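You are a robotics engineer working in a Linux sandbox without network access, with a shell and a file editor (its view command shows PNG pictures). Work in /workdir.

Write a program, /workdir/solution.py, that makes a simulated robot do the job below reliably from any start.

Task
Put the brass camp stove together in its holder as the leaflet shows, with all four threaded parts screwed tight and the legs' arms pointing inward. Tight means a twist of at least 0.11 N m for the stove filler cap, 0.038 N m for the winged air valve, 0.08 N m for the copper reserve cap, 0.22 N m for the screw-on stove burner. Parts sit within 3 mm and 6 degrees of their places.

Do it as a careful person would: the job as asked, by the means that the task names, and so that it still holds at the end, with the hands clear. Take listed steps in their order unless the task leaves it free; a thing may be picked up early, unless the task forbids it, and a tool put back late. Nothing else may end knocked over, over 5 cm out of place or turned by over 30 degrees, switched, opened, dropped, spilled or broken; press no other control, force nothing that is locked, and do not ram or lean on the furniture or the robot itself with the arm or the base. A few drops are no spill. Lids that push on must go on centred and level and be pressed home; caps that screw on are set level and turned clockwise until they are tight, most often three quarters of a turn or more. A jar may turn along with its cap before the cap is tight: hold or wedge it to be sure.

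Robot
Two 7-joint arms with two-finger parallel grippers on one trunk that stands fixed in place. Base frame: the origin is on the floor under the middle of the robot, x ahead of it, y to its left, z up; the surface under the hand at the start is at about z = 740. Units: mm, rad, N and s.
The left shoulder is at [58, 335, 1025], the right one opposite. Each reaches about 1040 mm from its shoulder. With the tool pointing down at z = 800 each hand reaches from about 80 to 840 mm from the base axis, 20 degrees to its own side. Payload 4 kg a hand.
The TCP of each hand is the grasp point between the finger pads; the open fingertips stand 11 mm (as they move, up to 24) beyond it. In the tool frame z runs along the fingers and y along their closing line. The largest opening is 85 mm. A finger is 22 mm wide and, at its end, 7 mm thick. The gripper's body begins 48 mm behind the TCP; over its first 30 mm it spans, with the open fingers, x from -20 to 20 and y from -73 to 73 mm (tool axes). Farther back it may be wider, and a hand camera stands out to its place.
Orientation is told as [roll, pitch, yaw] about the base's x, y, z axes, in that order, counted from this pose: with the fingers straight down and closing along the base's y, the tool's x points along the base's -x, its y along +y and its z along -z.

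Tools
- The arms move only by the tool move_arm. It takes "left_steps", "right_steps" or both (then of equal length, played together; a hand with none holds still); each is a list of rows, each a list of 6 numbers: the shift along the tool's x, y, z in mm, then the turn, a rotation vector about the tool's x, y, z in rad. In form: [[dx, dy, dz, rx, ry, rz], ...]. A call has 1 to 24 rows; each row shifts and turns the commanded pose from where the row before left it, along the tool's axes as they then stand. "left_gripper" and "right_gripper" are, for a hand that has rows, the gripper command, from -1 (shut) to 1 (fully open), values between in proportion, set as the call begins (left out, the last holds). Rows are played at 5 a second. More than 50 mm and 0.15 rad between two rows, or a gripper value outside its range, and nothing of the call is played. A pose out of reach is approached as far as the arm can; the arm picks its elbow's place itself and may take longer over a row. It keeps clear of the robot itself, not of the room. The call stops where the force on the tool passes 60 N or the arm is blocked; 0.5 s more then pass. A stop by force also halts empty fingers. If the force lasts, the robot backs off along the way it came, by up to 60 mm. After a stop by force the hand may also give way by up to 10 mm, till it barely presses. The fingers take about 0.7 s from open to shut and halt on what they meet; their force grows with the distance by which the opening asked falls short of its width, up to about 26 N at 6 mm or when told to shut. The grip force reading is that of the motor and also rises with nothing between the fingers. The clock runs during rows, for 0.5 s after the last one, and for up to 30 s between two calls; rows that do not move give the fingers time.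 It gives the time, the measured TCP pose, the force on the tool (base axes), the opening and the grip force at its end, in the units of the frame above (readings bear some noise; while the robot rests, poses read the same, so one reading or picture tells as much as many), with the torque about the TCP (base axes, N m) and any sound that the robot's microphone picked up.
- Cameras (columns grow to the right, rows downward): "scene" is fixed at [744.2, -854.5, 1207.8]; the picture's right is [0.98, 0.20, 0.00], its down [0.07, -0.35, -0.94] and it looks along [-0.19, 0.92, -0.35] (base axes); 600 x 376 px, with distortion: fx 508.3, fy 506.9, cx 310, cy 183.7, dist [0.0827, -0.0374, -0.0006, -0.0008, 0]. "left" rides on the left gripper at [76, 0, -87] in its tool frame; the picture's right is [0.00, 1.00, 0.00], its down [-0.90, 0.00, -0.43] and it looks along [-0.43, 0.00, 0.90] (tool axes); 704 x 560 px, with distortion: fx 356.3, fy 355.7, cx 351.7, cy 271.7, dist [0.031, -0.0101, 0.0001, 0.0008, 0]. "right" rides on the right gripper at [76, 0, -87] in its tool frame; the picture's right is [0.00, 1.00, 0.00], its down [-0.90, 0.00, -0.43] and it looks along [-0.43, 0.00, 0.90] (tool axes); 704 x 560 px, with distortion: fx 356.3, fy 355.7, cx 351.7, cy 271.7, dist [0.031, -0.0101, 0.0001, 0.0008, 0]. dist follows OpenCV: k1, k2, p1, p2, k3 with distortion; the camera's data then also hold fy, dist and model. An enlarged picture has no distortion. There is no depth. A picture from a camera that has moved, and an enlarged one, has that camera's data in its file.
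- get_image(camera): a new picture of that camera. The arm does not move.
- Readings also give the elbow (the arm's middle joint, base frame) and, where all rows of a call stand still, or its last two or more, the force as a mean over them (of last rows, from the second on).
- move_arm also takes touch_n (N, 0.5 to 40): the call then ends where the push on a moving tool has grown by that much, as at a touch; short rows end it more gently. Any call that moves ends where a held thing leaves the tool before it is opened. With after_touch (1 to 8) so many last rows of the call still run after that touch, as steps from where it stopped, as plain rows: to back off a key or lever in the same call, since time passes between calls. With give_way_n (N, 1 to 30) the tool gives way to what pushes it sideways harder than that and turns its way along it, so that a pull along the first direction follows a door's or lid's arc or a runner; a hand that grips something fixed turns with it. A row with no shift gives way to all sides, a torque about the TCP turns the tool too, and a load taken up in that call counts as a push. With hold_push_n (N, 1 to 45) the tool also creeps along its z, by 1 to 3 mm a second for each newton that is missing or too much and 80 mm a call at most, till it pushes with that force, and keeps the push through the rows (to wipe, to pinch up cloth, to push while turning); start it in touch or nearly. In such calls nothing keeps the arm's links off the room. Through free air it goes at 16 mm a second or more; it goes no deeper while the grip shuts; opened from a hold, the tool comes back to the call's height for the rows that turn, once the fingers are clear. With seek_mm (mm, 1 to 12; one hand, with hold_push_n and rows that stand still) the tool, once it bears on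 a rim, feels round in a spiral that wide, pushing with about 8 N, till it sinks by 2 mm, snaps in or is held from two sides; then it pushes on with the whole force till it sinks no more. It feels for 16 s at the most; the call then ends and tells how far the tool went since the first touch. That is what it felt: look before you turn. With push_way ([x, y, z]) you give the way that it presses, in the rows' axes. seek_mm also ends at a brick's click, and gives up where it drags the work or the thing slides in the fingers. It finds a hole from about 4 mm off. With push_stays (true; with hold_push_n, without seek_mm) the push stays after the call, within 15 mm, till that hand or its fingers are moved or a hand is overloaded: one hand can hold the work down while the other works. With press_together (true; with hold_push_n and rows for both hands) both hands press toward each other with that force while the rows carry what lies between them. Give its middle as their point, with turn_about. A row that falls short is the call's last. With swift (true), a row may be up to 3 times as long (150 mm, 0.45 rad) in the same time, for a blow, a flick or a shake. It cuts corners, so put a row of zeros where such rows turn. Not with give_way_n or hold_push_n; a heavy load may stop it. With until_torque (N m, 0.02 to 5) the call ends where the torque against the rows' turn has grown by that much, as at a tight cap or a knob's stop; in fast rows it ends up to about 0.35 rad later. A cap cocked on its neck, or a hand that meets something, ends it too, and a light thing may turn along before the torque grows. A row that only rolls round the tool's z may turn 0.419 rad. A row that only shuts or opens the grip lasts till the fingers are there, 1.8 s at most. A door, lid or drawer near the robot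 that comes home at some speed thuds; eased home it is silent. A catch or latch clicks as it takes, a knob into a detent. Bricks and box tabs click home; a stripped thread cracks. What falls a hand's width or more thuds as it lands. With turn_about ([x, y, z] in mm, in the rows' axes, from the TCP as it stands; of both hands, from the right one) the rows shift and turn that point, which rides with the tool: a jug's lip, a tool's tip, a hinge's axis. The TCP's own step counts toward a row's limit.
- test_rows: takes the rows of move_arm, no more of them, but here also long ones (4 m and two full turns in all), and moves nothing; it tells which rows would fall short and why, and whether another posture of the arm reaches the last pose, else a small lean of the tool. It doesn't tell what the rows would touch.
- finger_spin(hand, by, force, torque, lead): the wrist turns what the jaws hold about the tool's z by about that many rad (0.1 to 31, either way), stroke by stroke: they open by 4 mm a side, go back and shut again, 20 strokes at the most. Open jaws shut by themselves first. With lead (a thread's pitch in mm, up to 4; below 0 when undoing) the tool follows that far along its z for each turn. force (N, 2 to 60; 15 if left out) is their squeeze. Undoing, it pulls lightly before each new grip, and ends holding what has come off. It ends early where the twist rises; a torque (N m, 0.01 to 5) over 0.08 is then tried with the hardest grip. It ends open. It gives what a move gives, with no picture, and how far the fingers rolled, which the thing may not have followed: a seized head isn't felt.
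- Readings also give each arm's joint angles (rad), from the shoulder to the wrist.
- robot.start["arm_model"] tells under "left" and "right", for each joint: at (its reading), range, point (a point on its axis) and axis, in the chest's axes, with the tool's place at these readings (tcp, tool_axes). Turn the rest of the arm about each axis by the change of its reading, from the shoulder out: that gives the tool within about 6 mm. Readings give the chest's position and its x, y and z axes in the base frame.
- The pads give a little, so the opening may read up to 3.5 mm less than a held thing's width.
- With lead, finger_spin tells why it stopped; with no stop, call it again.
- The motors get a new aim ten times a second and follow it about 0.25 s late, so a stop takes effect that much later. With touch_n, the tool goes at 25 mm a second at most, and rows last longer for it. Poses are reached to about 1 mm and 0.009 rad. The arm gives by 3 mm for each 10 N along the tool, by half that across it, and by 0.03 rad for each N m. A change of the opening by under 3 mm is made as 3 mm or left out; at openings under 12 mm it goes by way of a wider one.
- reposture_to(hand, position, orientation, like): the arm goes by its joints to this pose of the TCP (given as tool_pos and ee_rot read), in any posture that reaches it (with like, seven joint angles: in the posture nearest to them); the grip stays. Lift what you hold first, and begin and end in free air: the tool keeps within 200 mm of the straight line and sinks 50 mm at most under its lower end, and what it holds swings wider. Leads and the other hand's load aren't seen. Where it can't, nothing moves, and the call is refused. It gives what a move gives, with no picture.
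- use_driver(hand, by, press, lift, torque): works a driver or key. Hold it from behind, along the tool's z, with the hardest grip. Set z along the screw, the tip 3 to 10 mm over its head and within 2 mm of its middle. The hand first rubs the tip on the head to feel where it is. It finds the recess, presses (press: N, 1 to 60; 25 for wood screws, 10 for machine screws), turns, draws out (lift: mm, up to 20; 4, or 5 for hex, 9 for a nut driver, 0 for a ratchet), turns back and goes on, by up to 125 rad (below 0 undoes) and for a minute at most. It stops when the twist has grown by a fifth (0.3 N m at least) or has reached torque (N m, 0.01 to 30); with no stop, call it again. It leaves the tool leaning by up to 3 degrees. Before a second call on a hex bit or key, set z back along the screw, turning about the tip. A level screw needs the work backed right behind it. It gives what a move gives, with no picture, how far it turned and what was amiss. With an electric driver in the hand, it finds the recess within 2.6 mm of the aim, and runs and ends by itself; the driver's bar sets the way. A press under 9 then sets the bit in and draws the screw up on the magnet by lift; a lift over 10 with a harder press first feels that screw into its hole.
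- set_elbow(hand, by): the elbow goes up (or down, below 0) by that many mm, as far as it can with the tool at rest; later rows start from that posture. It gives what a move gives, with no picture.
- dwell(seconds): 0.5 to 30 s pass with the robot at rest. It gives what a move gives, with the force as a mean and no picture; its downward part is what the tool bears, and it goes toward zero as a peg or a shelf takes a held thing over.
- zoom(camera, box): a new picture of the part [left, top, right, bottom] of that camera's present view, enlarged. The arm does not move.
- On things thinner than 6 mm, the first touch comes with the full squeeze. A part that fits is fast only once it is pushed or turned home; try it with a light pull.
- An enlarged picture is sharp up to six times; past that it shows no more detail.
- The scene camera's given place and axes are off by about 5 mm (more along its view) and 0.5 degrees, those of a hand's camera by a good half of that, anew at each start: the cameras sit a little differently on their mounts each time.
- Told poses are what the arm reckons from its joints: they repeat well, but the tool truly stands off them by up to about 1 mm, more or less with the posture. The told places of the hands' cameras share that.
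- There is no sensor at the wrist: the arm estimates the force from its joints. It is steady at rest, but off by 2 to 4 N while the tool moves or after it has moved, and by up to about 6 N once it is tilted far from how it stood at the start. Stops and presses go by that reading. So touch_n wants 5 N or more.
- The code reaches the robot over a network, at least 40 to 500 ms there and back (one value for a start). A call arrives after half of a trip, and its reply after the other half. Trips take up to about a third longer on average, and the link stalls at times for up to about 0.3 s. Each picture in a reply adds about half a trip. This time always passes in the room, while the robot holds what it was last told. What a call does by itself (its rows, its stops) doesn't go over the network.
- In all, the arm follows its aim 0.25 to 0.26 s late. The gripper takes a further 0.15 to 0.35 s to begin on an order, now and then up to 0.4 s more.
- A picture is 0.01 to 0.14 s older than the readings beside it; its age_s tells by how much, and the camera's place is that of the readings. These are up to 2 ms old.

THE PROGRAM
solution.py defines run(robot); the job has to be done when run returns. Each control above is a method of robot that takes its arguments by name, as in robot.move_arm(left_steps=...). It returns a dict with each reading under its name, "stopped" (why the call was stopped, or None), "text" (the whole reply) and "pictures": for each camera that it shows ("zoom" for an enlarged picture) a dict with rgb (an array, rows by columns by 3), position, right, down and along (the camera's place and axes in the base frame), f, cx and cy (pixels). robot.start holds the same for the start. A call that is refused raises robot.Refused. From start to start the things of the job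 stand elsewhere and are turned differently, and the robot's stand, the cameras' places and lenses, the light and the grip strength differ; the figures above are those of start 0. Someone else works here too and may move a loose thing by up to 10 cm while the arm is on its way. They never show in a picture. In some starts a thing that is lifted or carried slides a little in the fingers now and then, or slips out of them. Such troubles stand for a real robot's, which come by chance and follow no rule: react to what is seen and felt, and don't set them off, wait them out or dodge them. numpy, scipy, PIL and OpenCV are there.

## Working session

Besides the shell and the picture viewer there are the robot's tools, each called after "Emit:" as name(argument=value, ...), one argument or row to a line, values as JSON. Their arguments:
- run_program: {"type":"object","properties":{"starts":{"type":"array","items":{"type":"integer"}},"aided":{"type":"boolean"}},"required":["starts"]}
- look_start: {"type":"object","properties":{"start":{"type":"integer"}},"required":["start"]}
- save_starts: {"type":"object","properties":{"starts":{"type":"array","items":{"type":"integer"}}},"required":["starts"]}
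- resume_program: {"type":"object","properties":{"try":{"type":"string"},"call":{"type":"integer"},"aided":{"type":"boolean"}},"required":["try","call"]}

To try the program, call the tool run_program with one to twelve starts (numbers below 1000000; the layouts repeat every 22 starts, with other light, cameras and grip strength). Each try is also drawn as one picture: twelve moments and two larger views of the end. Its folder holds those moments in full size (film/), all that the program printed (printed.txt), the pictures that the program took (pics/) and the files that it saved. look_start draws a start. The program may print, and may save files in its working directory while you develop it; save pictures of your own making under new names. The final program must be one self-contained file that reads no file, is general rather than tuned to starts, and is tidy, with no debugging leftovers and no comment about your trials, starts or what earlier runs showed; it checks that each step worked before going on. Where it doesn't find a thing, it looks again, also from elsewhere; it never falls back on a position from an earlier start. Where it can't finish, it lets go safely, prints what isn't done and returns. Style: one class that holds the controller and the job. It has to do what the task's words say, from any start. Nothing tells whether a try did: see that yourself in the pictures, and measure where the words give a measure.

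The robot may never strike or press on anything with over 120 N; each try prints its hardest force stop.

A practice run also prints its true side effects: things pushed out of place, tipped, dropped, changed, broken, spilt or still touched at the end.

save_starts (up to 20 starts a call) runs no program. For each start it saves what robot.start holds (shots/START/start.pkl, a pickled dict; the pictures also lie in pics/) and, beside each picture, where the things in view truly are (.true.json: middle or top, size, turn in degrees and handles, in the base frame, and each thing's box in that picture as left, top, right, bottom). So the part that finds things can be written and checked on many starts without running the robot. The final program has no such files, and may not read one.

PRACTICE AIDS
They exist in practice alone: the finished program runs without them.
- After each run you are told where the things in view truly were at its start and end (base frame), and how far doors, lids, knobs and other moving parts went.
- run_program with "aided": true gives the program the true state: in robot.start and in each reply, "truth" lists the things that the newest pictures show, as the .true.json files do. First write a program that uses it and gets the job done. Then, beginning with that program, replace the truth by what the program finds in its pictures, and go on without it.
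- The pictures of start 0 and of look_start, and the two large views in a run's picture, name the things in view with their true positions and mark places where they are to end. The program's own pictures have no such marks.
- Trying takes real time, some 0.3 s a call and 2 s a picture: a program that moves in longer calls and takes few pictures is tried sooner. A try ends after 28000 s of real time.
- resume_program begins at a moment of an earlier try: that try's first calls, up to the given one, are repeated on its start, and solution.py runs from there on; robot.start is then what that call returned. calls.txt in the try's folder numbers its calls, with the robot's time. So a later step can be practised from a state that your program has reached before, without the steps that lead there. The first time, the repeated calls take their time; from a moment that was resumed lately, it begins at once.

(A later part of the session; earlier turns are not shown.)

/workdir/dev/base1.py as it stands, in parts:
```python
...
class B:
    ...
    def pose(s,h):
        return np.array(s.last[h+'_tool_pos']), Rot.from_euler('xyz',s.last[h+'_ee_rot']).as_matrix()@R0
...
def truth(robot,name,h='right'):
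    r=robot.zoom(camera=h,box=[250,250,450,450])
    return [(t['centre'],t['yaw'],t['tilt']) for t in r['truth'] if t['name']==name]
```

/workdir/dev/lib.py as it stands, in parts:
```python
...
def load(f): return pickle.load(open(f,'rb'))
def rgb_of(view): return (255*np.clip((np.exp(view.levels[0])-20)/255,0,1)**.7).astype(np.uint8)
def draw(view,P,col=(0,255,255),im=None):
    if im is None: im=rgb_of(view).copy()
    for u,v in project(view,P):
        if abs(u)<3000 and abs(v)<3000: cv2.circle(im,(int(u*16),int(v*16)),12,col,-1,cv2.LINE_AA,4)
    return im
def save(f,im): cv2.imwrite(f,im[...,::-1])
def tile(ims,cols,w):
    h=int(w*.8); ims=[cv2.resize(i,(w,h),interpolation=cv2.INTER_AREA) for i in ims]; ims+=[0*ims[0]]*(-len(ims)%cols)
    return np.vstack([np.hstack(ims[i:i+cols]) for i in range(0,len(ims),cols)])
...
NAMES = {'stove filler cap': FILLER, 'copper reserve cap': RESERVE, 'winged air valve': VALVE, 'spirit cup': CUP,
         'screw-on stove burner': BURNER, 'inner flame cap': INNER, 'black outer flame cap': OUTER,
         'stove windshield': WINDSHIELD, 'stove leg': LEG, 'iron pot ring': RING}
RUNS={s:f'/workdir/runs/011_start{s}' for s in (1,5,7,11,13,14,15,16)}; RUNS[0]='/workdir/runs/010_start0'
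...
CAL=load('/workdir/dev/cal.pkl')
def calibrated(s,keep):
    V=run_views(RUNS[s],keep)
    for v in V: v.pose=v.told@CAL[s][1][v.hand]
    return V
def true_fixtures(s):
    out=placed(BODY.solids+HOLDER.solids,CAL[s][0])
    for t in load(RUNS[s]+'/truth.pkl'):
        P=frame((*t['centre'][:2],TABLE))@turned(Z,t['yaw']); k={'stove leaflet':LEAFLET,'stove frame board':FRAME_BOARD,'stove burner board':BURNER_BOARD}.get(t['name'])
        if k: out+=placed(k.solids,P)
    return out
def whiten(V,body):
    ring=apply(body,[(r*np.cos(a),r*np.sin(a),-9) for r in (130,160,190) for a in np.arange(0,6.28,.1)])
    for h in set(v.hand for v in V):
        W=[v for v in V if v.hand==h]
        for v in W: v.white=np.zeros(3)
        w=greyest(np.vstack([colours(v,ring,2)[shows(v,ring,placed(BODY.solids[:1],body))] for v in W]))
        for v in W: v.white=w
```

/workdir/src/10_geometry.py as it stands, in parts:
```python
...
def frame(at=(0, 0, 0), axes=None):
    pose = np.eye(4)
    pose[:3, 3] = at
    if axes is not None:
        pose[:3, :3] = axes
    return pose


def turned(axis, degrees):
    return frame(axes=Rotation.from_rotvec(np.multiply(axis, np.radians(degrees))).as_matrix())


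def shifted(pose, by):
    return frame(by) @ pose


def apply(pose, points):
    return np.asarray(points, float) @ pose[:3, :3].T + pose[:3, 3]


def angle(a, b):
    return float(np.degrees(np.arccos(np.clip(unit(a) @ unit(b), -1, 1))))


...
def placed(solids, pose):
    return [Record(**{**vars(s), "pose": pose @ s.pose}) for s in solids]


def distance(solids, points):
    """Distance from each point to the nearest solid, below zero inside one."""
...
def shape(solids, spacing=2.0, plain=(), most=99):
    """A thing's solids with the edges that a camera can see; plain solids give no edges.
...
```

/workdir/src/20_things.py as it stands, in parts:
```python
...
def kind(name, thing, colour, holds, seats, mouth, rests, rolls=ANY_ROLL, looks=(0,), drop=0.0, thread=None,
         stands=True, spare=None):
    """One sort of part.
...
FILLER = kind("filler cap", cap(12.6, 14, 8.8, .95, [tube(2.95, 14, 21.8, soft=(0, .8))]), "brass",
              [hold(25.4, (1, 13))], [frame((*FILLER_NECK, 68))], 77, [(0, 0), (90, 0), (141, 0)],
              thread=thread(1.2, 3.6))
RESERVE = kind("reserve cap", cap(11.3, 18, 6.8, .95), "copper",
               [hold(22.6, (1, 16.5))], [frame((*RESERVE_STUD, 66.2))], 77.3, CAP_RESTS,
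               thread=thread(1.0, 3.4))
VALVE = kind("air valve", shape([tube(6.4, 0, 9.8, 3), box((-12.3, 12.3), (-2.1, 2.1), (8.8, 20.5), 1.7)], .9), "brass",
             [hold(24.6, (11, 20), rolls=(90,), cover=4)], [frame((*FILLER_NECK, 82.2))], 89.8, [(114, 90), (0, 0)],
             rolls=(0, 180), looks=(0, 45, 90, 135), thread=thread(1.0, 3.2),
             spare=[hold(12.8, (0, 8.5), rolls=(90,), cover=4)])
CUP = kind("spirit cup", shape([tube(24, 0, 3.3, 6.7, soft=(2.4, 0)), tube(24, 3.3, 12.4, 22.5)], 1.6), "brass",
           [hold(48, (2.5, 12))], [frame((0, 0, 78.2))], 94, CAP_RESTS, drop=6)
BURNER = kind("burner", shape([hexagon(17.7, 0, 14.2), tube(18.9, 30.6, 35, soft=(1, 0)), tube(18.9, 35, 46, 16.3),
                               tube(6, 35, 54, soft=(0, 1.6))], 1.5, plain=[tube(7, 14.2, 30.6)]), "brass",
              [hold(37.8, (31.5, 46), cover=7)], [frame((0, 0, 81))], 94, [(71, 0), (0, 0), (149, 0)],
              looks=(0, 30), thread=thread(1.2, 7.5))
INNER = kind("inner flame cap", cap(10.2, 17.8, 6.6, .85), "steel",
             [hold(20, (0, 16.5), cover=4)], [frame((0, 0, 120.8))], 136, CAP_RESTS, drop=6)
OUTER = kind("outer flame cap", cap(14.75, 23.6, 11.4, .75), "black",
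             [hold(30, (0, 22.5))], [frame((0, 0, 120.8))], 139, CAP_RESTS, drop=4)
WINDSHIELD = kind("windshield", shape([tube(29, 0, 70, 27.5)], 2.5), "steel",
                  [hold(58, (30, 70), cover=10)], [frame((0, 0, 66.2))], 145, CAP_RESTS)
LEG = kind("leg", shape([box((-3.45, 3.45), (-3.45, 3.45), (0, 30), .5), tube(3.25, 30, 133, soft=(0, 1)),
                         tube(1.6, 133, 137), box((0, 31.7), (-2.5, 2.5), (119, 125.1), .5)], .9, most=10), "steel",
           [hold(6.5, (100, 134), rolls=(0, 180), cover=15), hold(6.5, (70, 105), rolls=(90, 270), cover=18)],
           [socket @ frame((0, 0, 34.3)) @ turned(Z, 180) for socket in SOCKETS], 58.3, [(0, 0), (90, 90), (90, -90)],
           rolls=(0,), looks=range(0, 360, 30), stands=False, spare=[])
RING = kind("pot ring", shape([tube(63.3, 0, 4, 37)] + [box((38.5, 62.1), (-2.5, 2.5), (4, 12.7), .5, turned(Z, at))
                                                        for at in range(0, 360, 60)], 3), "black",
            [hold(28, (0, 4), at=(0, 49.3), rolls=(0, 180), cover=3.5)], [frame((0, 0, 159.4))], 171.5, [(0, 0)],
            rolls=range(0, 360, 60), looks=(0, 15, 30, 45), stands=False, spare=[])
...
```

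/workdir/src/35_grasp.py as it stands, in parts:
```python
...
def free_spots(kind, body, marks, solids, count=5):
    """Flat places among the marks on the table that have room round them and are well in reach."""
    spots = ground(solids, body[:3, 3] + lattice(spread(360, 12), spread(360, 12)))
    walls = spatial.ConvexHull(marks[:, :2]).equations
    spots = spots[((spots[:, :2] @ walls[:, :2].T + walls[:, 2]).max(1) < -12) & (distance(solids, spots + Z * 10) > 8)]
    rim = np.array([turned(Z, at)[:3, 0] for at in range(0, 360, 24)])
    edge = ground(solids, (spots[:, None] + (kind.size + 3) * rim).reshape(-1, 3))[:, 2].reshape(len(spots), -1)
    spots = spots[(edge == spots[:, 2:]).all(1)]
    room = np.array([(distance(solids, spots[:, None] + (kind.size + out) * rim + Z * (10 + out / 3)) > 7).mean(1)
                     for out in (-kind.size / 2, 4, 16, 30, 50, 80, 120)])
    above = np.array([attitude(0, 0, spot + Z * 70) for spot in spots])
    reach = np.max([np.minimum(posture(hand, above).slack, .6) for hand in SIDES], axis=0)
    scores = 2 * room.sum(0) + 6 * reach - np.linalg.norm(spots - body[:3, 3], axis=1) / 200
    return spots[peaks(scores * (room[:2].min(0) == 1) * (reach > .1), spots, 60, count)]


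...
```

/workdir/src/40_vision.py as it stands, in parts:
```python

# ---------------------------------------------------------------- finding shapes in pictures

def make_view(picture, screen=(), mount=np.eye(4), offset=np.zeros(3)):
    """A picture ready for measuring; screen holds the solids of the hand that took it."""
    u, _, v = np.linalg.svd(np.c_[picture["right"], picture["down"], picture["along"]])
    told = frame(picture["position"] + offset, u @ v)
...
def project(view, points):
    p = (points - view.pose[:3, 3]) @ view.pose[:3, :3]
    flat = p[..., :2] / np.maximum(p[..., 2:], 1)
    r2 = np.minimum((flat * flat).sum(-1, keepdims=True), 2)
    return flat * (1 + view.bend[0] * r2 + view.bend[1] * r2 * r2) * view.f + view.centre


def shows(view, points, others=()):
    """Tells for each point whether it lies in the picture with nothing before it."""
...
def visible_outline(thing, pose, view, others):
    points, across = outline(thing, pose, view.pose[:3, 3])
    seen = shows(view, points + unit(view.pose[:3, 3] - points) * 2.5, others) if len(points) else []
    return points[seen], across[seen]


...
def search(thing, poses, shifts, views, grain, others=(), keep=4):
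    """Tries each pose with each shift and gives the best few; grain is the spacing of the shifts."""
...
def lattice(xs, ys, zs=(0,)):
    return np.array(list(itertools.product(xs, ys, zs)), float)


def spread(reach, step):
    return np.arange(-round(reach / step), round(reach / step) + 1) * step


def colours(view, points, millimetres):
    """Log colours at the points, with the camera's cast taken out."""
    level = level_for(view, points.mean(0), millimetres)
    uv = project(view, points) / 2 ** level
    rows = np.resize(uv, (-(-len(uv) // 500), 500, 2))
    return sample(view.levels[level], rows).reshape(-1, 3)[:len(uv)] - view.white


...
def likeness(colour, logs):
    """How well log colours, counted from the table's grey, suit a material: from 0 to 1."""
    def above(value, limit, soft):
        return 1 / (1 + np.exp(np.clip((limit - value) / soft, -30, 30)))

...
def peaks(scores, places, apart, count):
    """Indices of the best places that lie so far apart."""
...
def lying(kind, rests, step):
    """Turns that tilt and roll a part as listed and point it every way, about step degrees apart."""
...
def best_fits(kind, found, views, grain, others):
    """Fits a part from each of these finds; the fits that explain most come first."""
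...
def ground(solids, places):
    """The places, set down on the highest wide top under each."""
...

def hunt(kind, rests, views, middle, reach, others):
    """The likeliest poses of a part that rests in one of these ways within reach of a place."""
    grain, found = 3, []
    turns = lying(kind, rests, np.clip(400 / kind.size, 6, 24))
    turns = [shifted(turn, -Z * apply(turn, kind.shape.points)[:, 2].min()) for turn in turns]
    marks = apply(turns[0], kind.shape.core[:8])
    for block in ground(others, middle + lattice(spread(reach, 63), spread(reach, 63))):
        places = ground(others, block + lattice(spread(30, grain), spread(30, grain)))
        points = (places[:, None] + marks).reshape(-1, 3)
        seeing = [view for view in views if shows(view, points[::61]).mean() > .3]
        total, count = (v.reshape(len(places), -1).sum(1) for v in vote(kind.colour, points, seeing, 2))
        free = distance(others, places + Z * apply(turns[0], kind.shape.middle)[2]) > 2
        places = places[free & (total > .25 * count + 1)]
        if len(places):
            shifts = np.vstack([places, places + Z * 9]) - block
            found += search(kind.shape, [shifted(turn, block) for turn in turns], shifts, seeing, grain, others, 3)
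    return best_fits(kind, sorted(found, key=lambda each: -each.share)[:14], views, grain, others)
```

View /tmp/a.png

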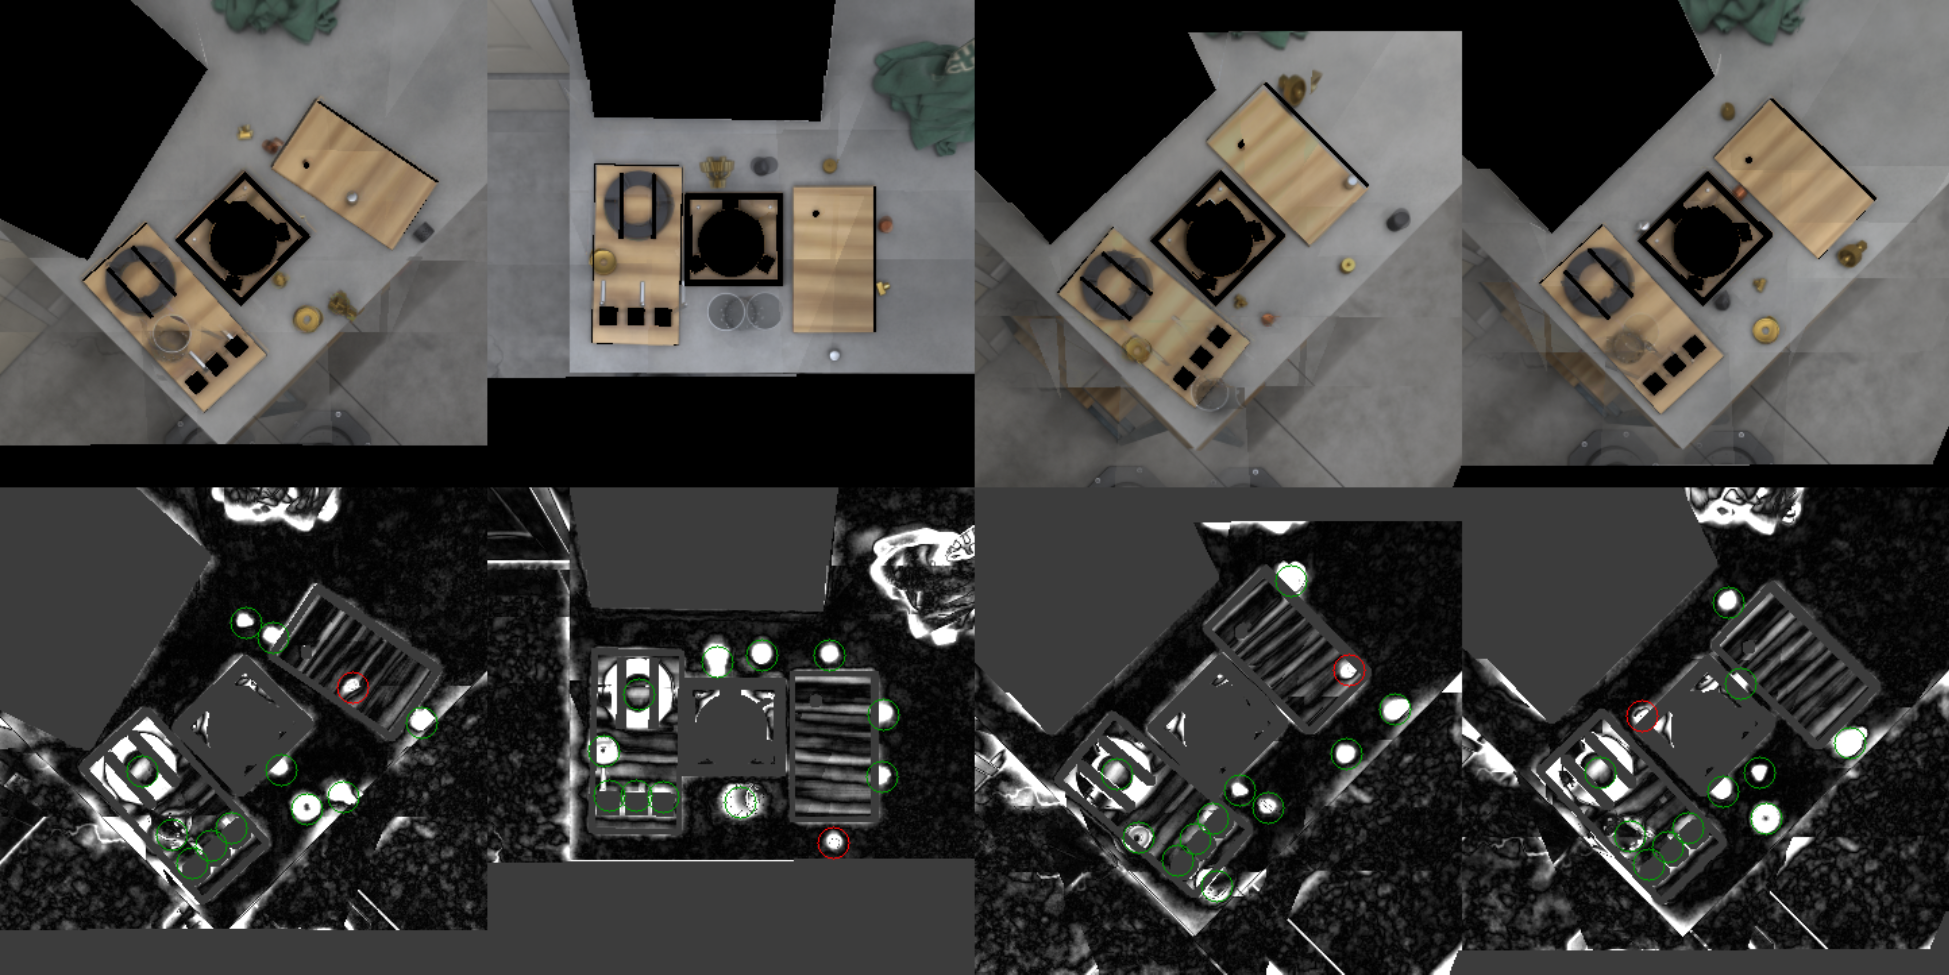

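```bash
cd /workdir; python3 - <<'E'
p='src/40_vision.py'; s=open(p).read()
a=s.index('def hunt(')
s=s[:a]+'''def standing_out(image, mask):
    """How far each cell's colour is from the usual one near it; cells at the mask's rim are not judged."""
    weight = mask = cv2.erode(mask.astype(np.float32), np.ones((5, 5)))
    for _ in range(3):
        usual = cv2.GaussianBlur(image * weight[..., None], (0, 0), 7)
        off = np.linalg.norm(image - usual / (cv2.GaussianBlur(weight, (0, 0), 7)[..., None] + 1e-6), axis=2)
        weight = mask / (1 + (off / .1) ** 2) ** 2
    return np.where(mask > 0, off, np.inf)


def chart(views, middle, reach, solids):
    """A map of the flat tops round a place: what each picture shows there and how much that stands out in all."""
    axis = spread(reach, CELL)
    places = ground(solids, middle + lattice(axis, axis)).reshape(len(axis), -1, 3)
    odd, layers = np.full(places.shape[:2], np.inf), []
    for view in views:
        seen = shows(view, places.reshape(-1, 3) + Z, solids).reshape(odd.shape)
        if seen.any():
            image = np.zeros(places.shape, np.float32)
            image[seen] = colours(view, places[seen], CELL * .7)
            layers.append((seen, image[seen]))
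            for top in set(places[seen, 2]):
                odd = np.minimum(odd, standing_out(image, seen & (places[..., 2] == top)))
    return Record(views=views, places=places, layers=layers, odd=np.where(odd < 9, np.clip(odd / .25, 0, 1), .4))


def footprint(kind, turn):
    """A filter for a chart that answers to a part's outline with nothing round it."""
    half = int((kind.size + 16) / CELL)
    cells = apply(turn, np.vstack([kind.shape.points, kind.shape.core]))[:, :2]
    away = spatial.cKDTree(cells).query(lattice(*[np.arange(-half, half + 1) * CELL] * 2)[:, :2])[0]
    inside, halo = away < CELL, (away > 7) & (away < 15)
    return (inside / inside.sum() - .6 * halo / halo.sum()).reshape(2 * half + 1, -1)


def hunt(kind, area, others, tries=5):
    """The likeliest poses of a part that rests somewhere in a charted area, one for each place."""
    total, count = np.zeros(area.odd.shape), np.full(area.odd.shape, .3)
    for seen, logs in area.layers:
        total[seen] += likeness(kind.colour, logs)
        count += seen
    places = area.places.reshape(-1, 3)
    turns = lying(kind, kind.rests, np.clip(400 / kind.size, 6, 24))
    turns = [shifted(turn, -Z * apply(turn, kind.shape.points)[:, 2].min()) for turn in turns]
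    signs = total / count * (.15 + area.odd) * (distance(others, area.places + Z * 6) > 0)
    lure = np.max([cv2.filter2D(signs, -1, footprint(kind, turn)) for turn in turns], axis=0).ravel()
    shifts, found = lattice(spread(9, 3), spread(9, 3), (0, 4, 9)), []
    for at in peaks(lure, places, kind.size + 8, tries):
        views = [view for view in area.views if shows(view, places[at, None] + Z * 10)[0]]
        if views and lure[at] > .25 * lure.max():
            poses = [shifted(turn, places[at]) for turn in turns]
            found.append(best_fits(kind, search(kind.shape, poses, shifts, views, 3, others, 3), views, 3, others)[0])
            found[-1].lure = lure[at]
    return sorted(found, key=lambda each: -each.score * each.lure ** .5)
'''
s=s.replace("# ---------------------------------------------------------------- finding shapes in pictures\n","# ---------------------------------------------------------------- finding shapes in pictures\n\nCELL = 2.5\n\n")
open(p,'w').write(s)
E
cat > /tmp/t13.py <<'E'
exec(open('/workdir/dev/lib.py').read())
POSES=load('dev/poses.pkl')
for s in map(int,sys.argv[1:]):
    V=calibrated(s,lambda l:l['tag'] in ('over',)); whiten(V,CAL[s][0]); O=true_fixtures(s); T=load(RUNS[s]+'/truth.pkl'); print(s,end=': ')
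    t0=time.time(); A=chart(V,CAL[s][0][:3,3],440,O)
    for t in T:
        if t['name']=='stove leg': O=O+placed(LEG.shape.solids,frame((*t['centre'][:2],752))@turned(Z,t['yaw']+180)@frame((-14.5,0,0)))
    for k in (RING,WINDSHIELD,BURNER,CUP,OUTER,FILLER,RESERVE,VALVE,INNER):
        n=[a for a in NAMES if NAMES[a] is k][0]; C=np.array([t['centre'] for t in T if t['name']==n])
        F=hunt(k,A,O)
        ok=[np.linalg.norm(C-apply(f.pose,k.shape.middle),axis=1).min()<10 for f in F]
        good=[f for f,o in zip(F,ok) if o]; bad=[f for f,o in zip(F,ok) if not o]
        d=lambda F: f"{F[0].score*100:.0f},{F[0].lure*100:.0f}" if F else '--'
        print(k.name[:3],f"{d(good)}/{d(bad)}"+('' if ok and ok[0] else ' BAD')+(' turn' if good and angle(good[0].pose[:3,2],POSES[s,n][:3,2])>15 else ''),end=' | ',flush=True)
        O=O+placed(k.shape.solids,POSES[s,n])
    print(f'{time.time()-t0:.0f}s')
E
export OMP_NUM_THREADS=1 OPENBLAS_NUM_THREADS=1; python3 /tmp/t13.py 0 1 5 7 11 > /tmp/o1 2>&1 & python3 /tmp/t13.py 13 14 15 16 > /tmp/o2 2>&1; wait; cat /tmp/o1 /tmp/o2
```

```text
0: pot 71,38/22,35 | win --/31,49 BAD | bur 70,68/31,95 | spi 69,70/34,54 | out 78,88/37,73 | fil 87,87/39,70 | res 78,60/-- | air 64,93/31,86 | inn --/38,81 BAD | 22s
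1: pot 51,39/19,35 | win --/64,45 BAD | bur 56,66/30,90 | spi 44,71/40,53 | out 68,73/38,67 turn | fil 52,76/45,60 | res 54,65/-- | air 41,82/42,72 | inn 38,77/32,74 | 21s
5: pot 56,35/12,36 | win 73,58/23,49 | bur 60,57/38,83 | spi 62,70/28,37 | out 77,85/34,71 | fil 70,77/26,79 | res 58,78/-- | air 61,72/37,77 | inn 45,75/25,76 | 17s
7: pot 52,37/7,15 | win --/35,45 BAD | bur 47,73/29,82 | spi 55,68/30,58 | out 46,84/42,62 | fil 40,78/41,74 BAD turn | res 58,78/-- | air 58,85/43,79 | inn --/36,69 BAD | 17s
11: pot 49,32/9,19 | win 52,48/43,53 turn | bur 51,81/24,53 | spi 43,57/30,72 | out 82,80/36,55 | fil 69,75/41,82 | res 47,60/-- turn | air 41,68/27,68 turn | inn --/32,65 BAD | 17s
13: pot 66,32/17,38 | win --/58,45 BAD | bur 55,66/29,88 | spi 60,72/31,61 | out 49,63/42,57 | fil 48,79/43,66 | res 54,77/-- | air 53,88/54,71 | inn 68,68/30,77 | 20s
14: pot 56,35/21,38 | win --/21,48 BAD | bur 63,73/32,94 | spi 68,79/33,57 | out 69,85/41,74 | fil 70,82/36,58 | res 66,66/-- turn | air 57,82/35,82 | inn --/31,70 BAD | 21s
15: pot 56,39/8,19 | win --/20,51 BAD | bur 64,61/30,90 | spi 53,72/39,59 | out --/39,73 BAD | fil 43,49/26,64 | res 45,40/18,13 | air 49,84/40,73 | inn 41,72/41,69 | 18s
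16: pot 64,38/18,36 | win --/26,51 BAD | bur 66,62/33,86 | spi 59,72/30,44 | out 51,81/33,63 turn | fil 71,83/35,55 | res 66,69/-- | air 60,69/43,69 | inn 61,77/43,76 | 19s
```

```bash
cd /workdir; cat > /tmp/t14.py <<'E'
exec(open('/workdir/dev/lib.py').read())
POSES=load('dev/poses.pkl'); ims=[]
for s in map(int,sys.argv[1:]):
    V=calibrated(s,lambda l:l['tag'] in ('over',)); whiten(V,CAL[s][0]); O=true_fixtures(s); T=load(RUNS[s]+'/truth.pkl')
    A=chart(V,CAL[s][0][:3,3],440,O); row=[]
    tot=np.zeros(A.places.shape); cnt=np.zeros(A.odd.shape)+1e-3
    for seen,l in A.layers: tot[seen]+=l; cnt+=seen
    col=np.clip(np.exp(tot/cnt[...,None])*130,0,255).astype(np.uint8)
    k=INNER; total, count = np.zeros(A.odd.shape), np.full(A.odd.shape, .3)
    for seen, logs in A.layers: total[seen] += likeness(k.colour, logs); count += seen
    g=np.dstack([np.clip(total/count*(.15+A.odd)*220,0,255).astype(np.uint8)]*3)
    for k,c in ((INNER,(255,0,0)),(WINDSHIELD,(0,255,0))):
        for f in hunt(k,A,O+placed(RING.shape.solids,POSES[s,'iron pot ring'])):
            i,j=((apply(f.pose,k.shape.middle)[:2]-A.places[0,0,:2])/2.5).astype(int); cv2.circle(g,(int(j),int(i)),int(k.size/2),c,1)
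    ims.append(np.vstack([col[::-1,::-1],g[::-1,::-1]]))
save('/tmp/a.png',cv2.resize(np.hstack(ims),None,fx=1.3,fy=1.3))
E
python3 /tmp/t14.py 0 7 15 16
```

```text
(no output)
```

View /tmp/a.png

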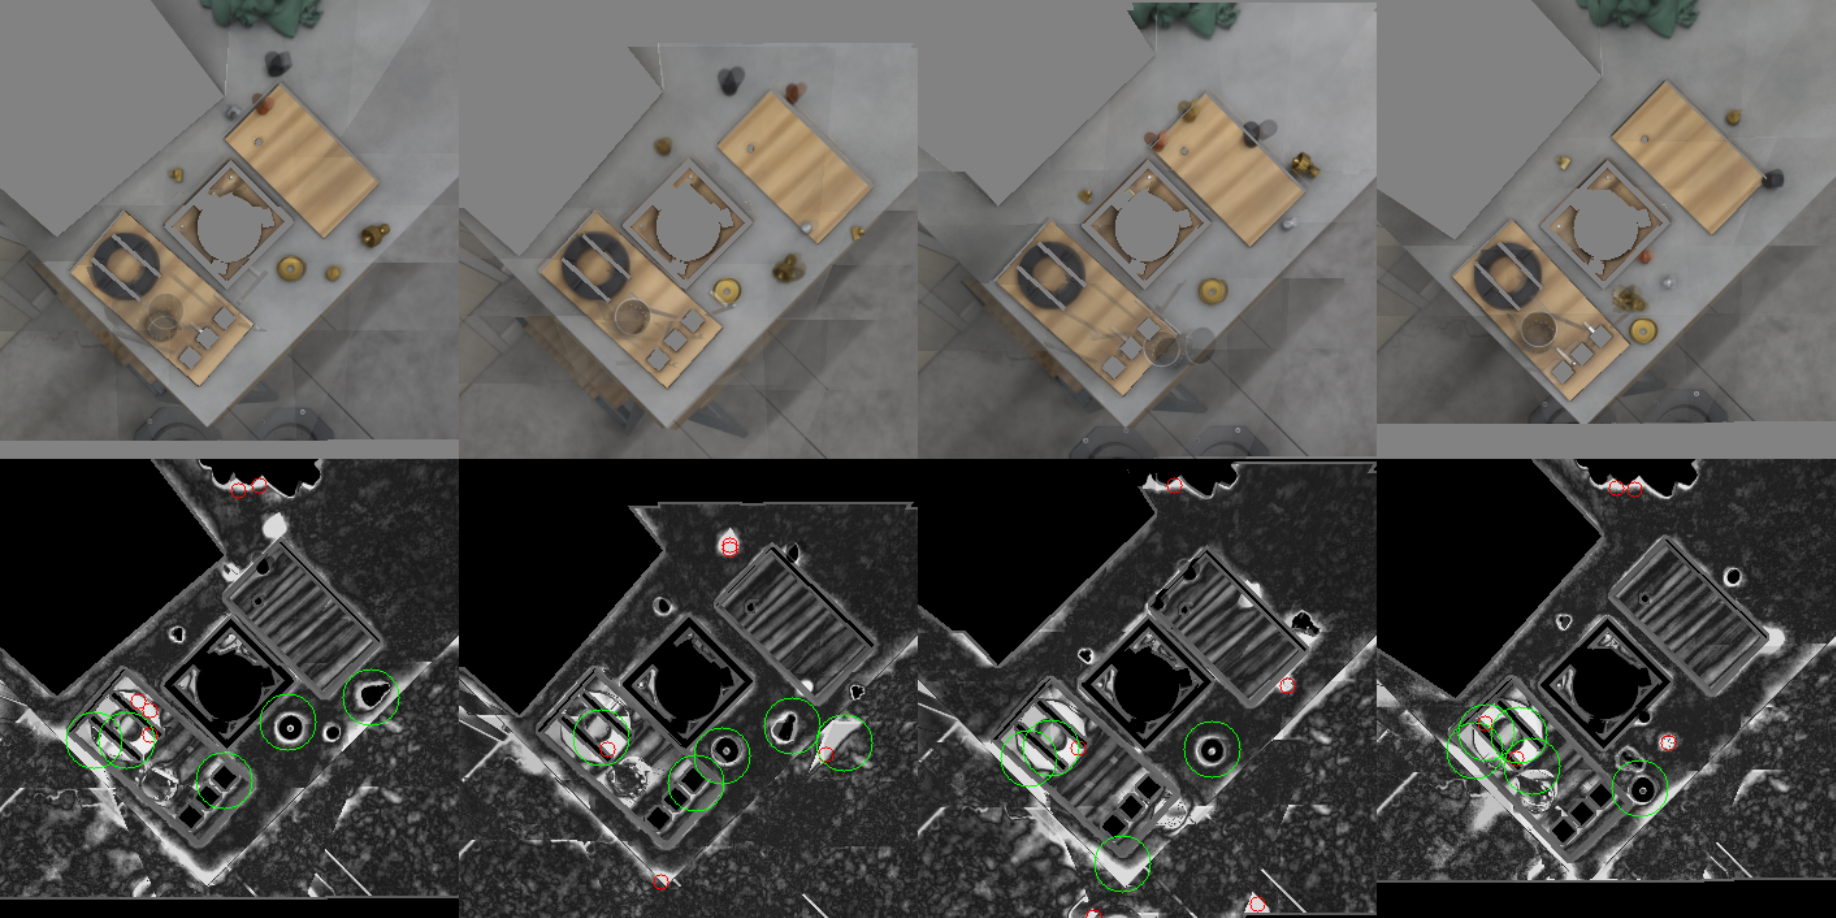

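```bash
cd /workdir; python3 - <<'E'
p='src/40_vision.py'; s=open(p).read()
a=s.index('def standing_out('); b=s.index('def chart(')
s=s[:a]+'''def standing_out(image, mask):
    """How far each cell's colour is from the usual one near it; cells at the mask's rim are not judged."""
    filled = np.where(mask[..., None], image, np.median(image[mask], axis=0))
    usual = cv2.medianBlur(np.clip(filled * 80 + 128.5, 0, 255).astype(np.uint8), 39) / 80 - 1.6
    return np.where(cv2.erode(mask.astype(np.uint8), np.ones((5, 5))), np.linalg.norm(image - usual, axis=2), np.inf)


'''+s[b:]
a=s.index('def footprint('); b=s.index('def hunt(')
s=s[:a]+'''def beyond(corners, points):
    """How far each point lies outside the corners' convex outline, seen from above."""
    walls = spatial.ConvexHull(corners[:, :2]).equations
    return (points[..., :2] @ walls[:, :2].T + walls[:, 2]).max(-1)


def footprint(kind, turn):
    """A filter for a chart that answers to a part's outline with nothing round it."""
    axis = spread(kind.size + 16, CELL)
    away = beyond(apply(turn, kind.shape.points), lattice(axis, axis)).reshape(len(axis), -1)
    inside, halo = away < 1, (away > 6) & (away < 14)
    return inside / inside.sum() - .6 * halo / halo.sum()


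'''+s[b:]
s=s.replace("def hunt(kind, area, others, tries=5):","def hunt(kind, area, marks, others, tries=6):")
s=s.replace('''    signs = total / count * (.15 + area.odd) * (distance(others, area.places + Z * 6) > 0)
''','''    free = np.minimum(*(distance(others, area.places + Z * height) for height in (7, 16))) > 3
    signs = total / count * (.15 + area.odd) * free * np.interp(beyond(marks, area.places), (60, 140), (1, .4))
''')
open(p,'w').write(s)
p='src/35_grasp.py'; s=open(p).read()
s=s.replace('''    walls = spatial.ConvexHull(marks[:, :2]).equations
    spots = spots[((spots[:, :2] @ walls[:, :2].T + walls[:, 2]).max(1) < -12) & (distance(solids, spots + Z * 10) > 8)]
''','''    spots = spots[(beyond(marks, spots) < -12) & (distance(solids, spots + Z * 10) > 8)]
''')
open(p,'w').write(s)
E
sed -i 's/F=hunt(k,A,O)/F=hunt(k,A,M,O)/; s/t0=time.time(); A=chart/M=np.vstack([apply(x.pose,np.c_[x.corners,[0]*4]) for x in O if x.radius>100 and x.pose[2,2]>.99]); t0=time.time(); A=chart/' /tmp/t13.py
export OMP_NUM_THREADS=1 OPENBLAS_NUM_THREADS=1; python3 /tmp/t13.py 0 1 5 7 11 > /tmp/o1 2>&1 & python3 /tmp/t13.py 13 14 15 16 > /tmp/o2 2>&1; wait; cat /tmp/o1 /tmp/o2
```

```text
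0: pot 71,40/22,20 | win 76,56/33,50 turn | bur 70,73/29,93 | spi 69,87/34,23 | out 78,92/40,47 | fil 87,96/40,76 | res 78,72/-- | air 64,95/25,85 | inn 62,69/37,71 | 23s
1: pot 51,38/19,16 | win 64,54/34,60 turn | bur 56,69/30,88 | spi 44,85/39,23 | out 68,83/46,64 turn | fil 52,82/27,70 | res 50,76/-- turn | air 41,84/52,33 | inn 38,83/50,77 BAD | 23s
5: pot 56,37/11,15 | win 73,65/27,47 | bur 61,58/38,86 | spi 63,76/29,51 | out 77,89/34,35 | fil 69,87/32,59 | res 58,90/-- | air 61,76/24,71 | inn 45,75/31,80 | 21s
7: pot 52,41/6,13 | win --/21,54 BAD | bur 47,78/30,83 | spi 55,80/30,22 | out 46,89/32,57 | fil 40,82/32,68 turn | res 58,86/-- | air 58,88/45,33 | inn --/36,72 BAD | 22s
11: pot 49,38/7,29 | win --/23,48 BAD | bur 51,83/24,56 | spi 44,60/38,72 | out 82,70/41,51 | fil 69,81/35,85 | res 47,75/-- turn | air 40,71/40,85 BAD | inn --/33,68 BAD | 21s
13: pot 66,39/19,17 | win --/38,49 BAD | bur 55,69/30,89 | spi 60,85/18,47 | out 49,66/45,57 | fil 48,86/35,73 | res 54,93/-- | air 53,90/45,40 | inn 68,68/34,70 | 22s
14: pot 56,39/22,21 | win 56,57/34,48 | bur 63,79/31,95 | spi 68,91/16,56 | out 69,91/32,56 | fil 70,88/34,64 | res 65,78/-- turn | air 57,82/27,90 | inn --/42,73 BAD | 24s
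15: pot 53,39/15,17 | win 51,53/37,48 | bur 64,63/30,89 | spi 53,86/26,40 | out 58,42/25,47 | fil 43,53/26,70 | res 46,44/-- | air 46,93/38,64 | inn 39,80/50,67 BAD | 20s
16: pot 64,38/18,22 | win --/52,59 BAD | bur 66,65/33,86 | spi 59,84/24,56 | out 73,85/45,66 | fil 71,91/32,59 | res 66,81/-- | air 60,71/44,27 | inn 61,78/35,76 | 21s
```

```bash
cd /workdir; cat > /tmp/t14.py <<'E'
exec(open('/workdir/dev/lib.py').read())
POSES=load('dev/poses.pkl'); ims=[]
_peaks=peaks; PK=[]
def peaks(sc,pl,ap,n):
    PK[:]=[(pl[i],sc[i]) for i in _peaks(sc,pl,ap,30)]; return _peaks(sc,pl,ap,n)
for s in map(int,sys.argv[1:]):
    V=calibrated(s,lambda l:l['tag'] in ('over',)); whiten(V,CAL[s][0]); O=true_fixtures(s); T=load(RUNS[s]+'/truth.pkl')
    M=np.vstack([apply(x.pose,np.c_[x.corners,[0]*4]) for x in O if x.radius>100 and x.pose[2,2]>.99]);A=chart(V,CAL[s][0][:3,3],440,O)
    for t in T:
        if t['name']=='stove leg': O=O+placed(LEG.shape.solids,frame((*t['centre'][:2],752))@turned(Z,t['yaw']+180)@frame((-14.5,0,0)))
    for n,k in NAMES.items():
        if k not in (LEG,INNER): O=O+placed(k.shape.solids,POSES[s,n])
    P=POSES[s,'inner flame cap']; c=apply(P,INNER.shape.middle); F=hunt(INNER,A,M,O)
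    d=[np.linalg.norm((p-c)[:2]) for p,_ in PK]; r=int(np.argmin(d)); W=[v for v in V if shows(v,c[None])[0]]
    f=best_fits(INNER,[Record(pose=P)],W,3,O)[0]
    print(s,'rank',r,f'off {d[r]:.0f} lure {PK[r][1]:.2f} tilt {angle(P[:3,2],Z):.0f} z {c[2]:.0f} true fit {f.score:.2f} {f.share:.2f} {f.tint:.2f} n {f.count}',[(round(float(np.linalg.norm(apply(f.pose,INNER.shape.middle)-c))),round(f.score,2)) for f in F[:4]])
    for v,p in [(v,c) for v in W[:3]]+[([v for v in V if shows(v,apply(f.pose,INNER.shape.middle)[None])[0]][0],apply(f.pose,INNER.shape.middle)) for f in F[:3]]:
        ims.append(cv2.getRectSubPix(rgb_of(v),(80,64),tuple(project(v,p))))
    ims+= [0*ims[0]]*(-len(ims)%6)
save('/tmp/a.png',tile(ims,6,200))
E
python3 /tmp/t14.py 1 7 11 14 15
```

```text
1 rank 0 off 6 lure 0.83 tilt 1 z 761 true fit 0.37 0.38 0.95 n 530 [(440, 0.5), (3, 0.38), (466, 0.26), (261, 0.22)]
7 rank 17 off 8 lure 0.57 tilt 1 z 761 true fit 0.46 0.48 0.98 n 682 [(462, 0.36), (370, 0.24), (268, 0.2), (379, 0.16)]
11 rank 7 off 3 lure 0.59 tilt 1 z 761 true fit 0.55 0.64 0.89 n 137 [(236, np.float64(0.33)), (432, 0.26), (449, 0.22), (569, 0.22)]
14 rank 18 off 4 lure 0.62 tilt 4 z 749 true fit 0.32 0.35 0.96 n 232 [(202, 0.42), (244, 0.35), (342, 0.33), (332, 0.3)]
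15 rank 0 off 2 lure 0.80 tilt 3 z 748 true fit 0.39 0.43 0.96 n 254 [(188, 0.5), (1, 0.39), (486, 0.26), (327, 0.19)]
```

View /tmp/a.png

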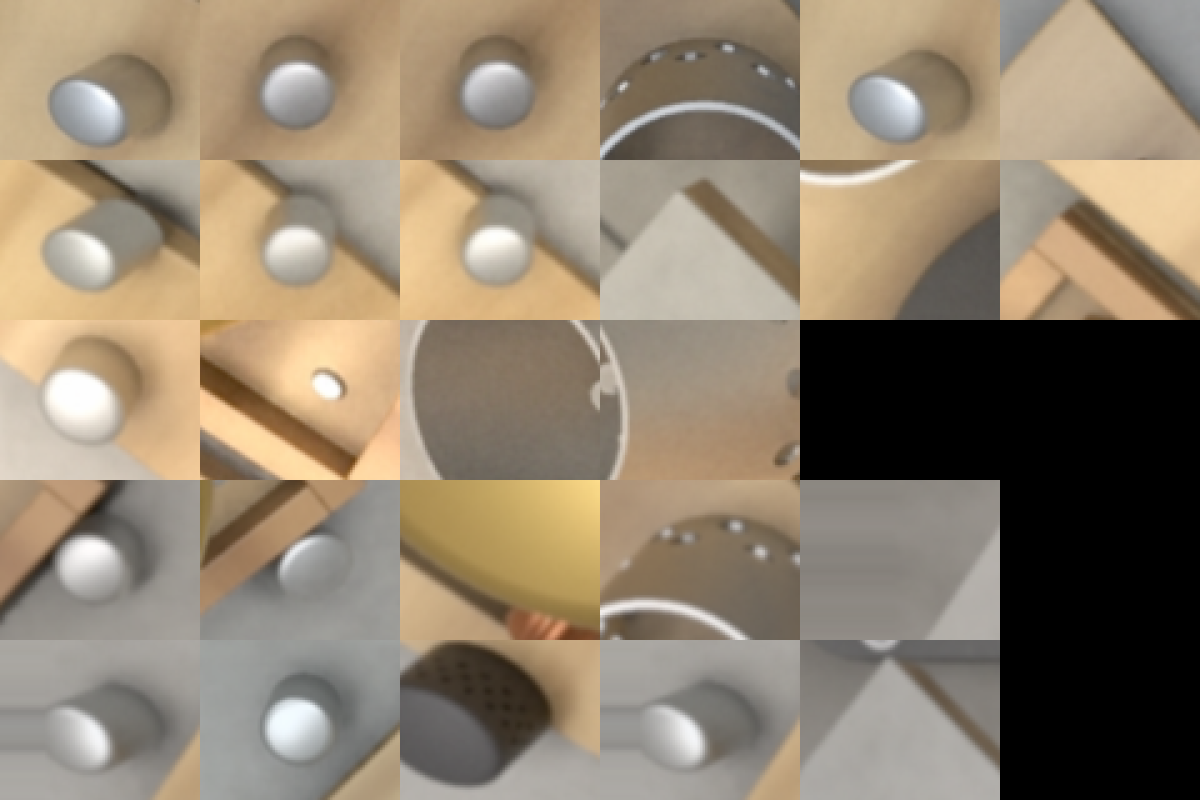

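```bash
cd /workdir; python3 - <<'E'
p='src/40_vision.py'; s=open(p).read()
a=s.index('def hunt(')
s=s[:a]+'''def hunt(kind, area, marks, others):
    """The likeliest poses of a part that rests somewhere in a charted area, one for each place."""
    total, count = np.zeros(area.odd.shape), np.full(area.odd.shape, .3)
    for seen, logs in area.layers:
        total[seen] += likeness(kind.colour, logs)
        count += seen
    filled = [Record(**{**vars(s), "bore": 0}) for s in others]
    free = np.minimum(*(distance(filled, area.places + Z * height) for height in (7, 16))) > 3
    signs = total / count * (.15 + area.odd) * free * np.interp(beyond(marks, area.places), (60, 140), (1, .4))
    turns = lying(kind, kind.rests, np.clip(400 / kind.size, 6, 24))
    turns = [shifted(turn, -Z * apply(turn, kind.shape.points)[:, 2].min()) for turn in turns]
    lure = np.max([cv2.filter2D(signs, -1, footprint(kind, turn)) for turn in turns], axis=0).ravel()
    places, found = area.places.reshape(-1, 3), []
    shifts = lattice(*[spread(min(6 + kind.size / 3, 21), 3)] * 2, (0, 4, 9))
    for at in peaks(lure, places, min(kind.size + 8, 32), 20 if kind.colour == "steel" else 6):
        views = [view for view in area.views if shows(view, places[at, None] + Z * 10)[0]]
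        if views and lure[at] > .25 * lure.max():
            poses = [shifted(turn, places[at]) for turn in turns]
            best = best_fits(kind, search(kind.shape, poses, shifts, views, 3, others, 3), views, 3, others)[0]
            best.promise = best.score * lure[at] ** .5 * (distance(filled, apply(best.pose, kind.shape.core)) > 0).mean()
            found.append(best)
    middles = np.array([apply(each.pose, kind.shape.middle) for each in found])
    return [found[i] for i in peaks(np.array([0, *(each.promise for each in found)])[1:], middles, 15, 4)] if found else []
'''
open(p,'w').write(s)
E
sed -i 's/{F\[0\].lure\*100:.0f}/{F[0].promise*100:.0f}/' /tmp/t13.py
export OMP_NUM_THREADS=1 OPENBLAS_NUM_THREADS=1; python3 /tmp/t13.py 0 1 5 7 11 > /tmp/o1 2>&1 & python3 /tmp/t13.py 13 14 15 16 > /tmp/o2 2>&1; wait; cat /tmp/o1 /tmp/o2
```

```text
0: pot 71,39/22,10 | win 76,56/32,22 turn | bur 70,60/30,29 | spi 69,65/37,11 | out 78,75/40,28 | fil 87,85/40,34 | res 78,66/-- | air 64,63/22,5 | inn 62,51/39,31 | 32s
1: pot 51,31/12,6 | win 64,47/56,43 turn | bur 56,46/30,28 | spi 44,41/34,10 | out 68,62/46,37 turn | fil 52,47/27,23 | res 50,44/-- turn | air 41,38/51,16 | inn 38,35/47,38 BAD | 32s
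5: pot 56,34/11,4 | win 73,59/36,24 | bur 61,46/38,23 | spi 63,44/29,21 | out 77,73/34,20 | fil 69,65/32,25 | res 58,55/-- | air 61,53/38,7 | inn 45,39/43,39 | 32s
7: pot 52,26/7,3 | win 60,36/42,30 turn | bur 47,41/29,26 | spi 55,49/20,9 | out 46,43/32,24 | fil 40,36/32,26 turn | res 58,54/-- | air 58,54/45,23 | inn 46,35/36,30 | 34s
11: pot 49,30/9,4 | win 52,36/38,26 turn | bur 51,47/29,18 | spi 44,34/38,18 | out 82,69/37,28 | fil 69,62/37,19 | res 47,41/-- turn | air 40,34/40,30 | inn --/56,43 BAD | 31s
13: pot 66,40/12,5 | win --/70,47 BAD | bur 55,46/30,26 | spi 60,25/17,12 | out 49,40/46,35 | fil 48,45/35,30 | res 54,52/-- | air 53,50/48,31 | inn 68,56/47,38 | 34s
14: pot 56,34/23,11 | win 56,41/38,26 | bur 63,56/31,31 | spi 68,65/22,16 | out 69,66/32,24 | fil 70,66/34,27 | res 65,58/-- turn | air 57,51/33,11 | inn 46,36/42,36 | 38s
15: pot 53,28/15,6 | win 51,37/40,26 | bur 64,51/30,28 | spi 53,49/36,17 | out 59,35/41,29 | fil 43,29/26,22 | res 46,27/-- | air 46,44/38,23 | inn 39,35/56,31 | 34s
16: pot 64,37/17,8 | win 67,46/53,40 | bur 66,53/33,30 | spi 59,54/24,18 | out 73,67/44,36 | fil 71,68/32,25 | res 66,59/-- | air 60,50/44,16 | inn 61,54/37,30 | 32s
```

```bash
cd /workdir; cat > /tmp/t14.py <<'E'
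exec(open('/workdir/dev/lib.py').read())
POSES=load('dev/poses.pkl'); ims=[]
for s,N in ((11,'inner flame cap'),(13,'stove windshield'),(1,'inner flame cap'),(5,'inner flame cap')):
    K=NAMES[N]
    V=calibrated(s,lambda l:l['tag'] in ('over',)); whiten(V,CAL[s][0]); O=true_fixtures(s); T=load(RUNS[s]+'/truth.pkl')
    M=np.vstack([apply(x.pose,np.c_[x.corners,[0]*4]) for x in O if x.radius>100 and x.pose[2,2]>.99]);A=chart(V,CAL[s][0][:3,3],440,O)
    for t in T:
        if t['name']=='stove leg': O=O+placed(LEG.shape.solids,frame((*t['centre'][:2],752))@turned(Z,t['yaw']+180)@frame((-14.5,0,0)))
    for n,k in NAMES.items():
        if k not in (LEG,K) and (K is INNER or k is RING): O=O+placed(k.shape.solids,POSES[s,n])
    P=POSES[s,N]; c=apply(P,K.shape.middle); F=hunt(K,A,M,O)
    print(s,c,[t['centre'] for t in T if t['name']==N],angle(P[:3,2],Z),[((apply(f.pose,K.shape.middle)-c).round(),round(angle(f.pose[:3,2],Z)),round(f.score,2)) for f in F[:3]])
    for f in F[:2]:
        p=apply(f.pose,K.shape.middle); W=[v for v in V if shows(v,p[None])[0]]
        for v in (W*2)[:3]: ims.append(cv2.getRectSubPix(draw(v,visible_outline(K.shape,f.pose,v,O)[0][::3]),(int(K.size*6),int(K.size*4.8)),tuple(project(v,p))))
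save('/tmp/a.png',tile(ims,6,220))
E
python3 /tmp/t14.py
```

```text
11 [ 781.81 -290.49  761.29] [[785.0, -292.0, 761.0]] 0.8495791114884466 [(array([-5.,  1.,  6.]), 177, 0.56), (array([-161.,  629.,   -6.]), 56, 0.38), (array([-229.,  534.,   -7.]), 90, 0.31)]
13 [356.59 -51.21 780.72] [[357.0, -50.0, 781.0]] 167.46570182626536 [(array([-153.,  221.,   -4.]), 90, 0.7), (array([-103.,  262.,   -9.]), 96, 0.48), (array([ 16., 290.,   4.]), 90, 0.4)]
1 [ 645.22 -143.14  760.51] [[646.0, -144.0, 761.0]] 0.5527231251668049 [(array([-446.,  226.,   -1.]), 73, 0.47), (array([0., 1., 2.]), 13, 0.38), (array([-455.,  261.,  -12.]), 69, 0.34)]
5 [ 233.86 -199.54  748.41] [[234.0, -200.0, 749.0]] 1.8261293791495141 [(array([ 1., -0., -2.]), 3, 0.45), (array([307., 204.,  22.]), 84, 0.43), (array([115., 189.,   5.]), 103, 0.38)]
```

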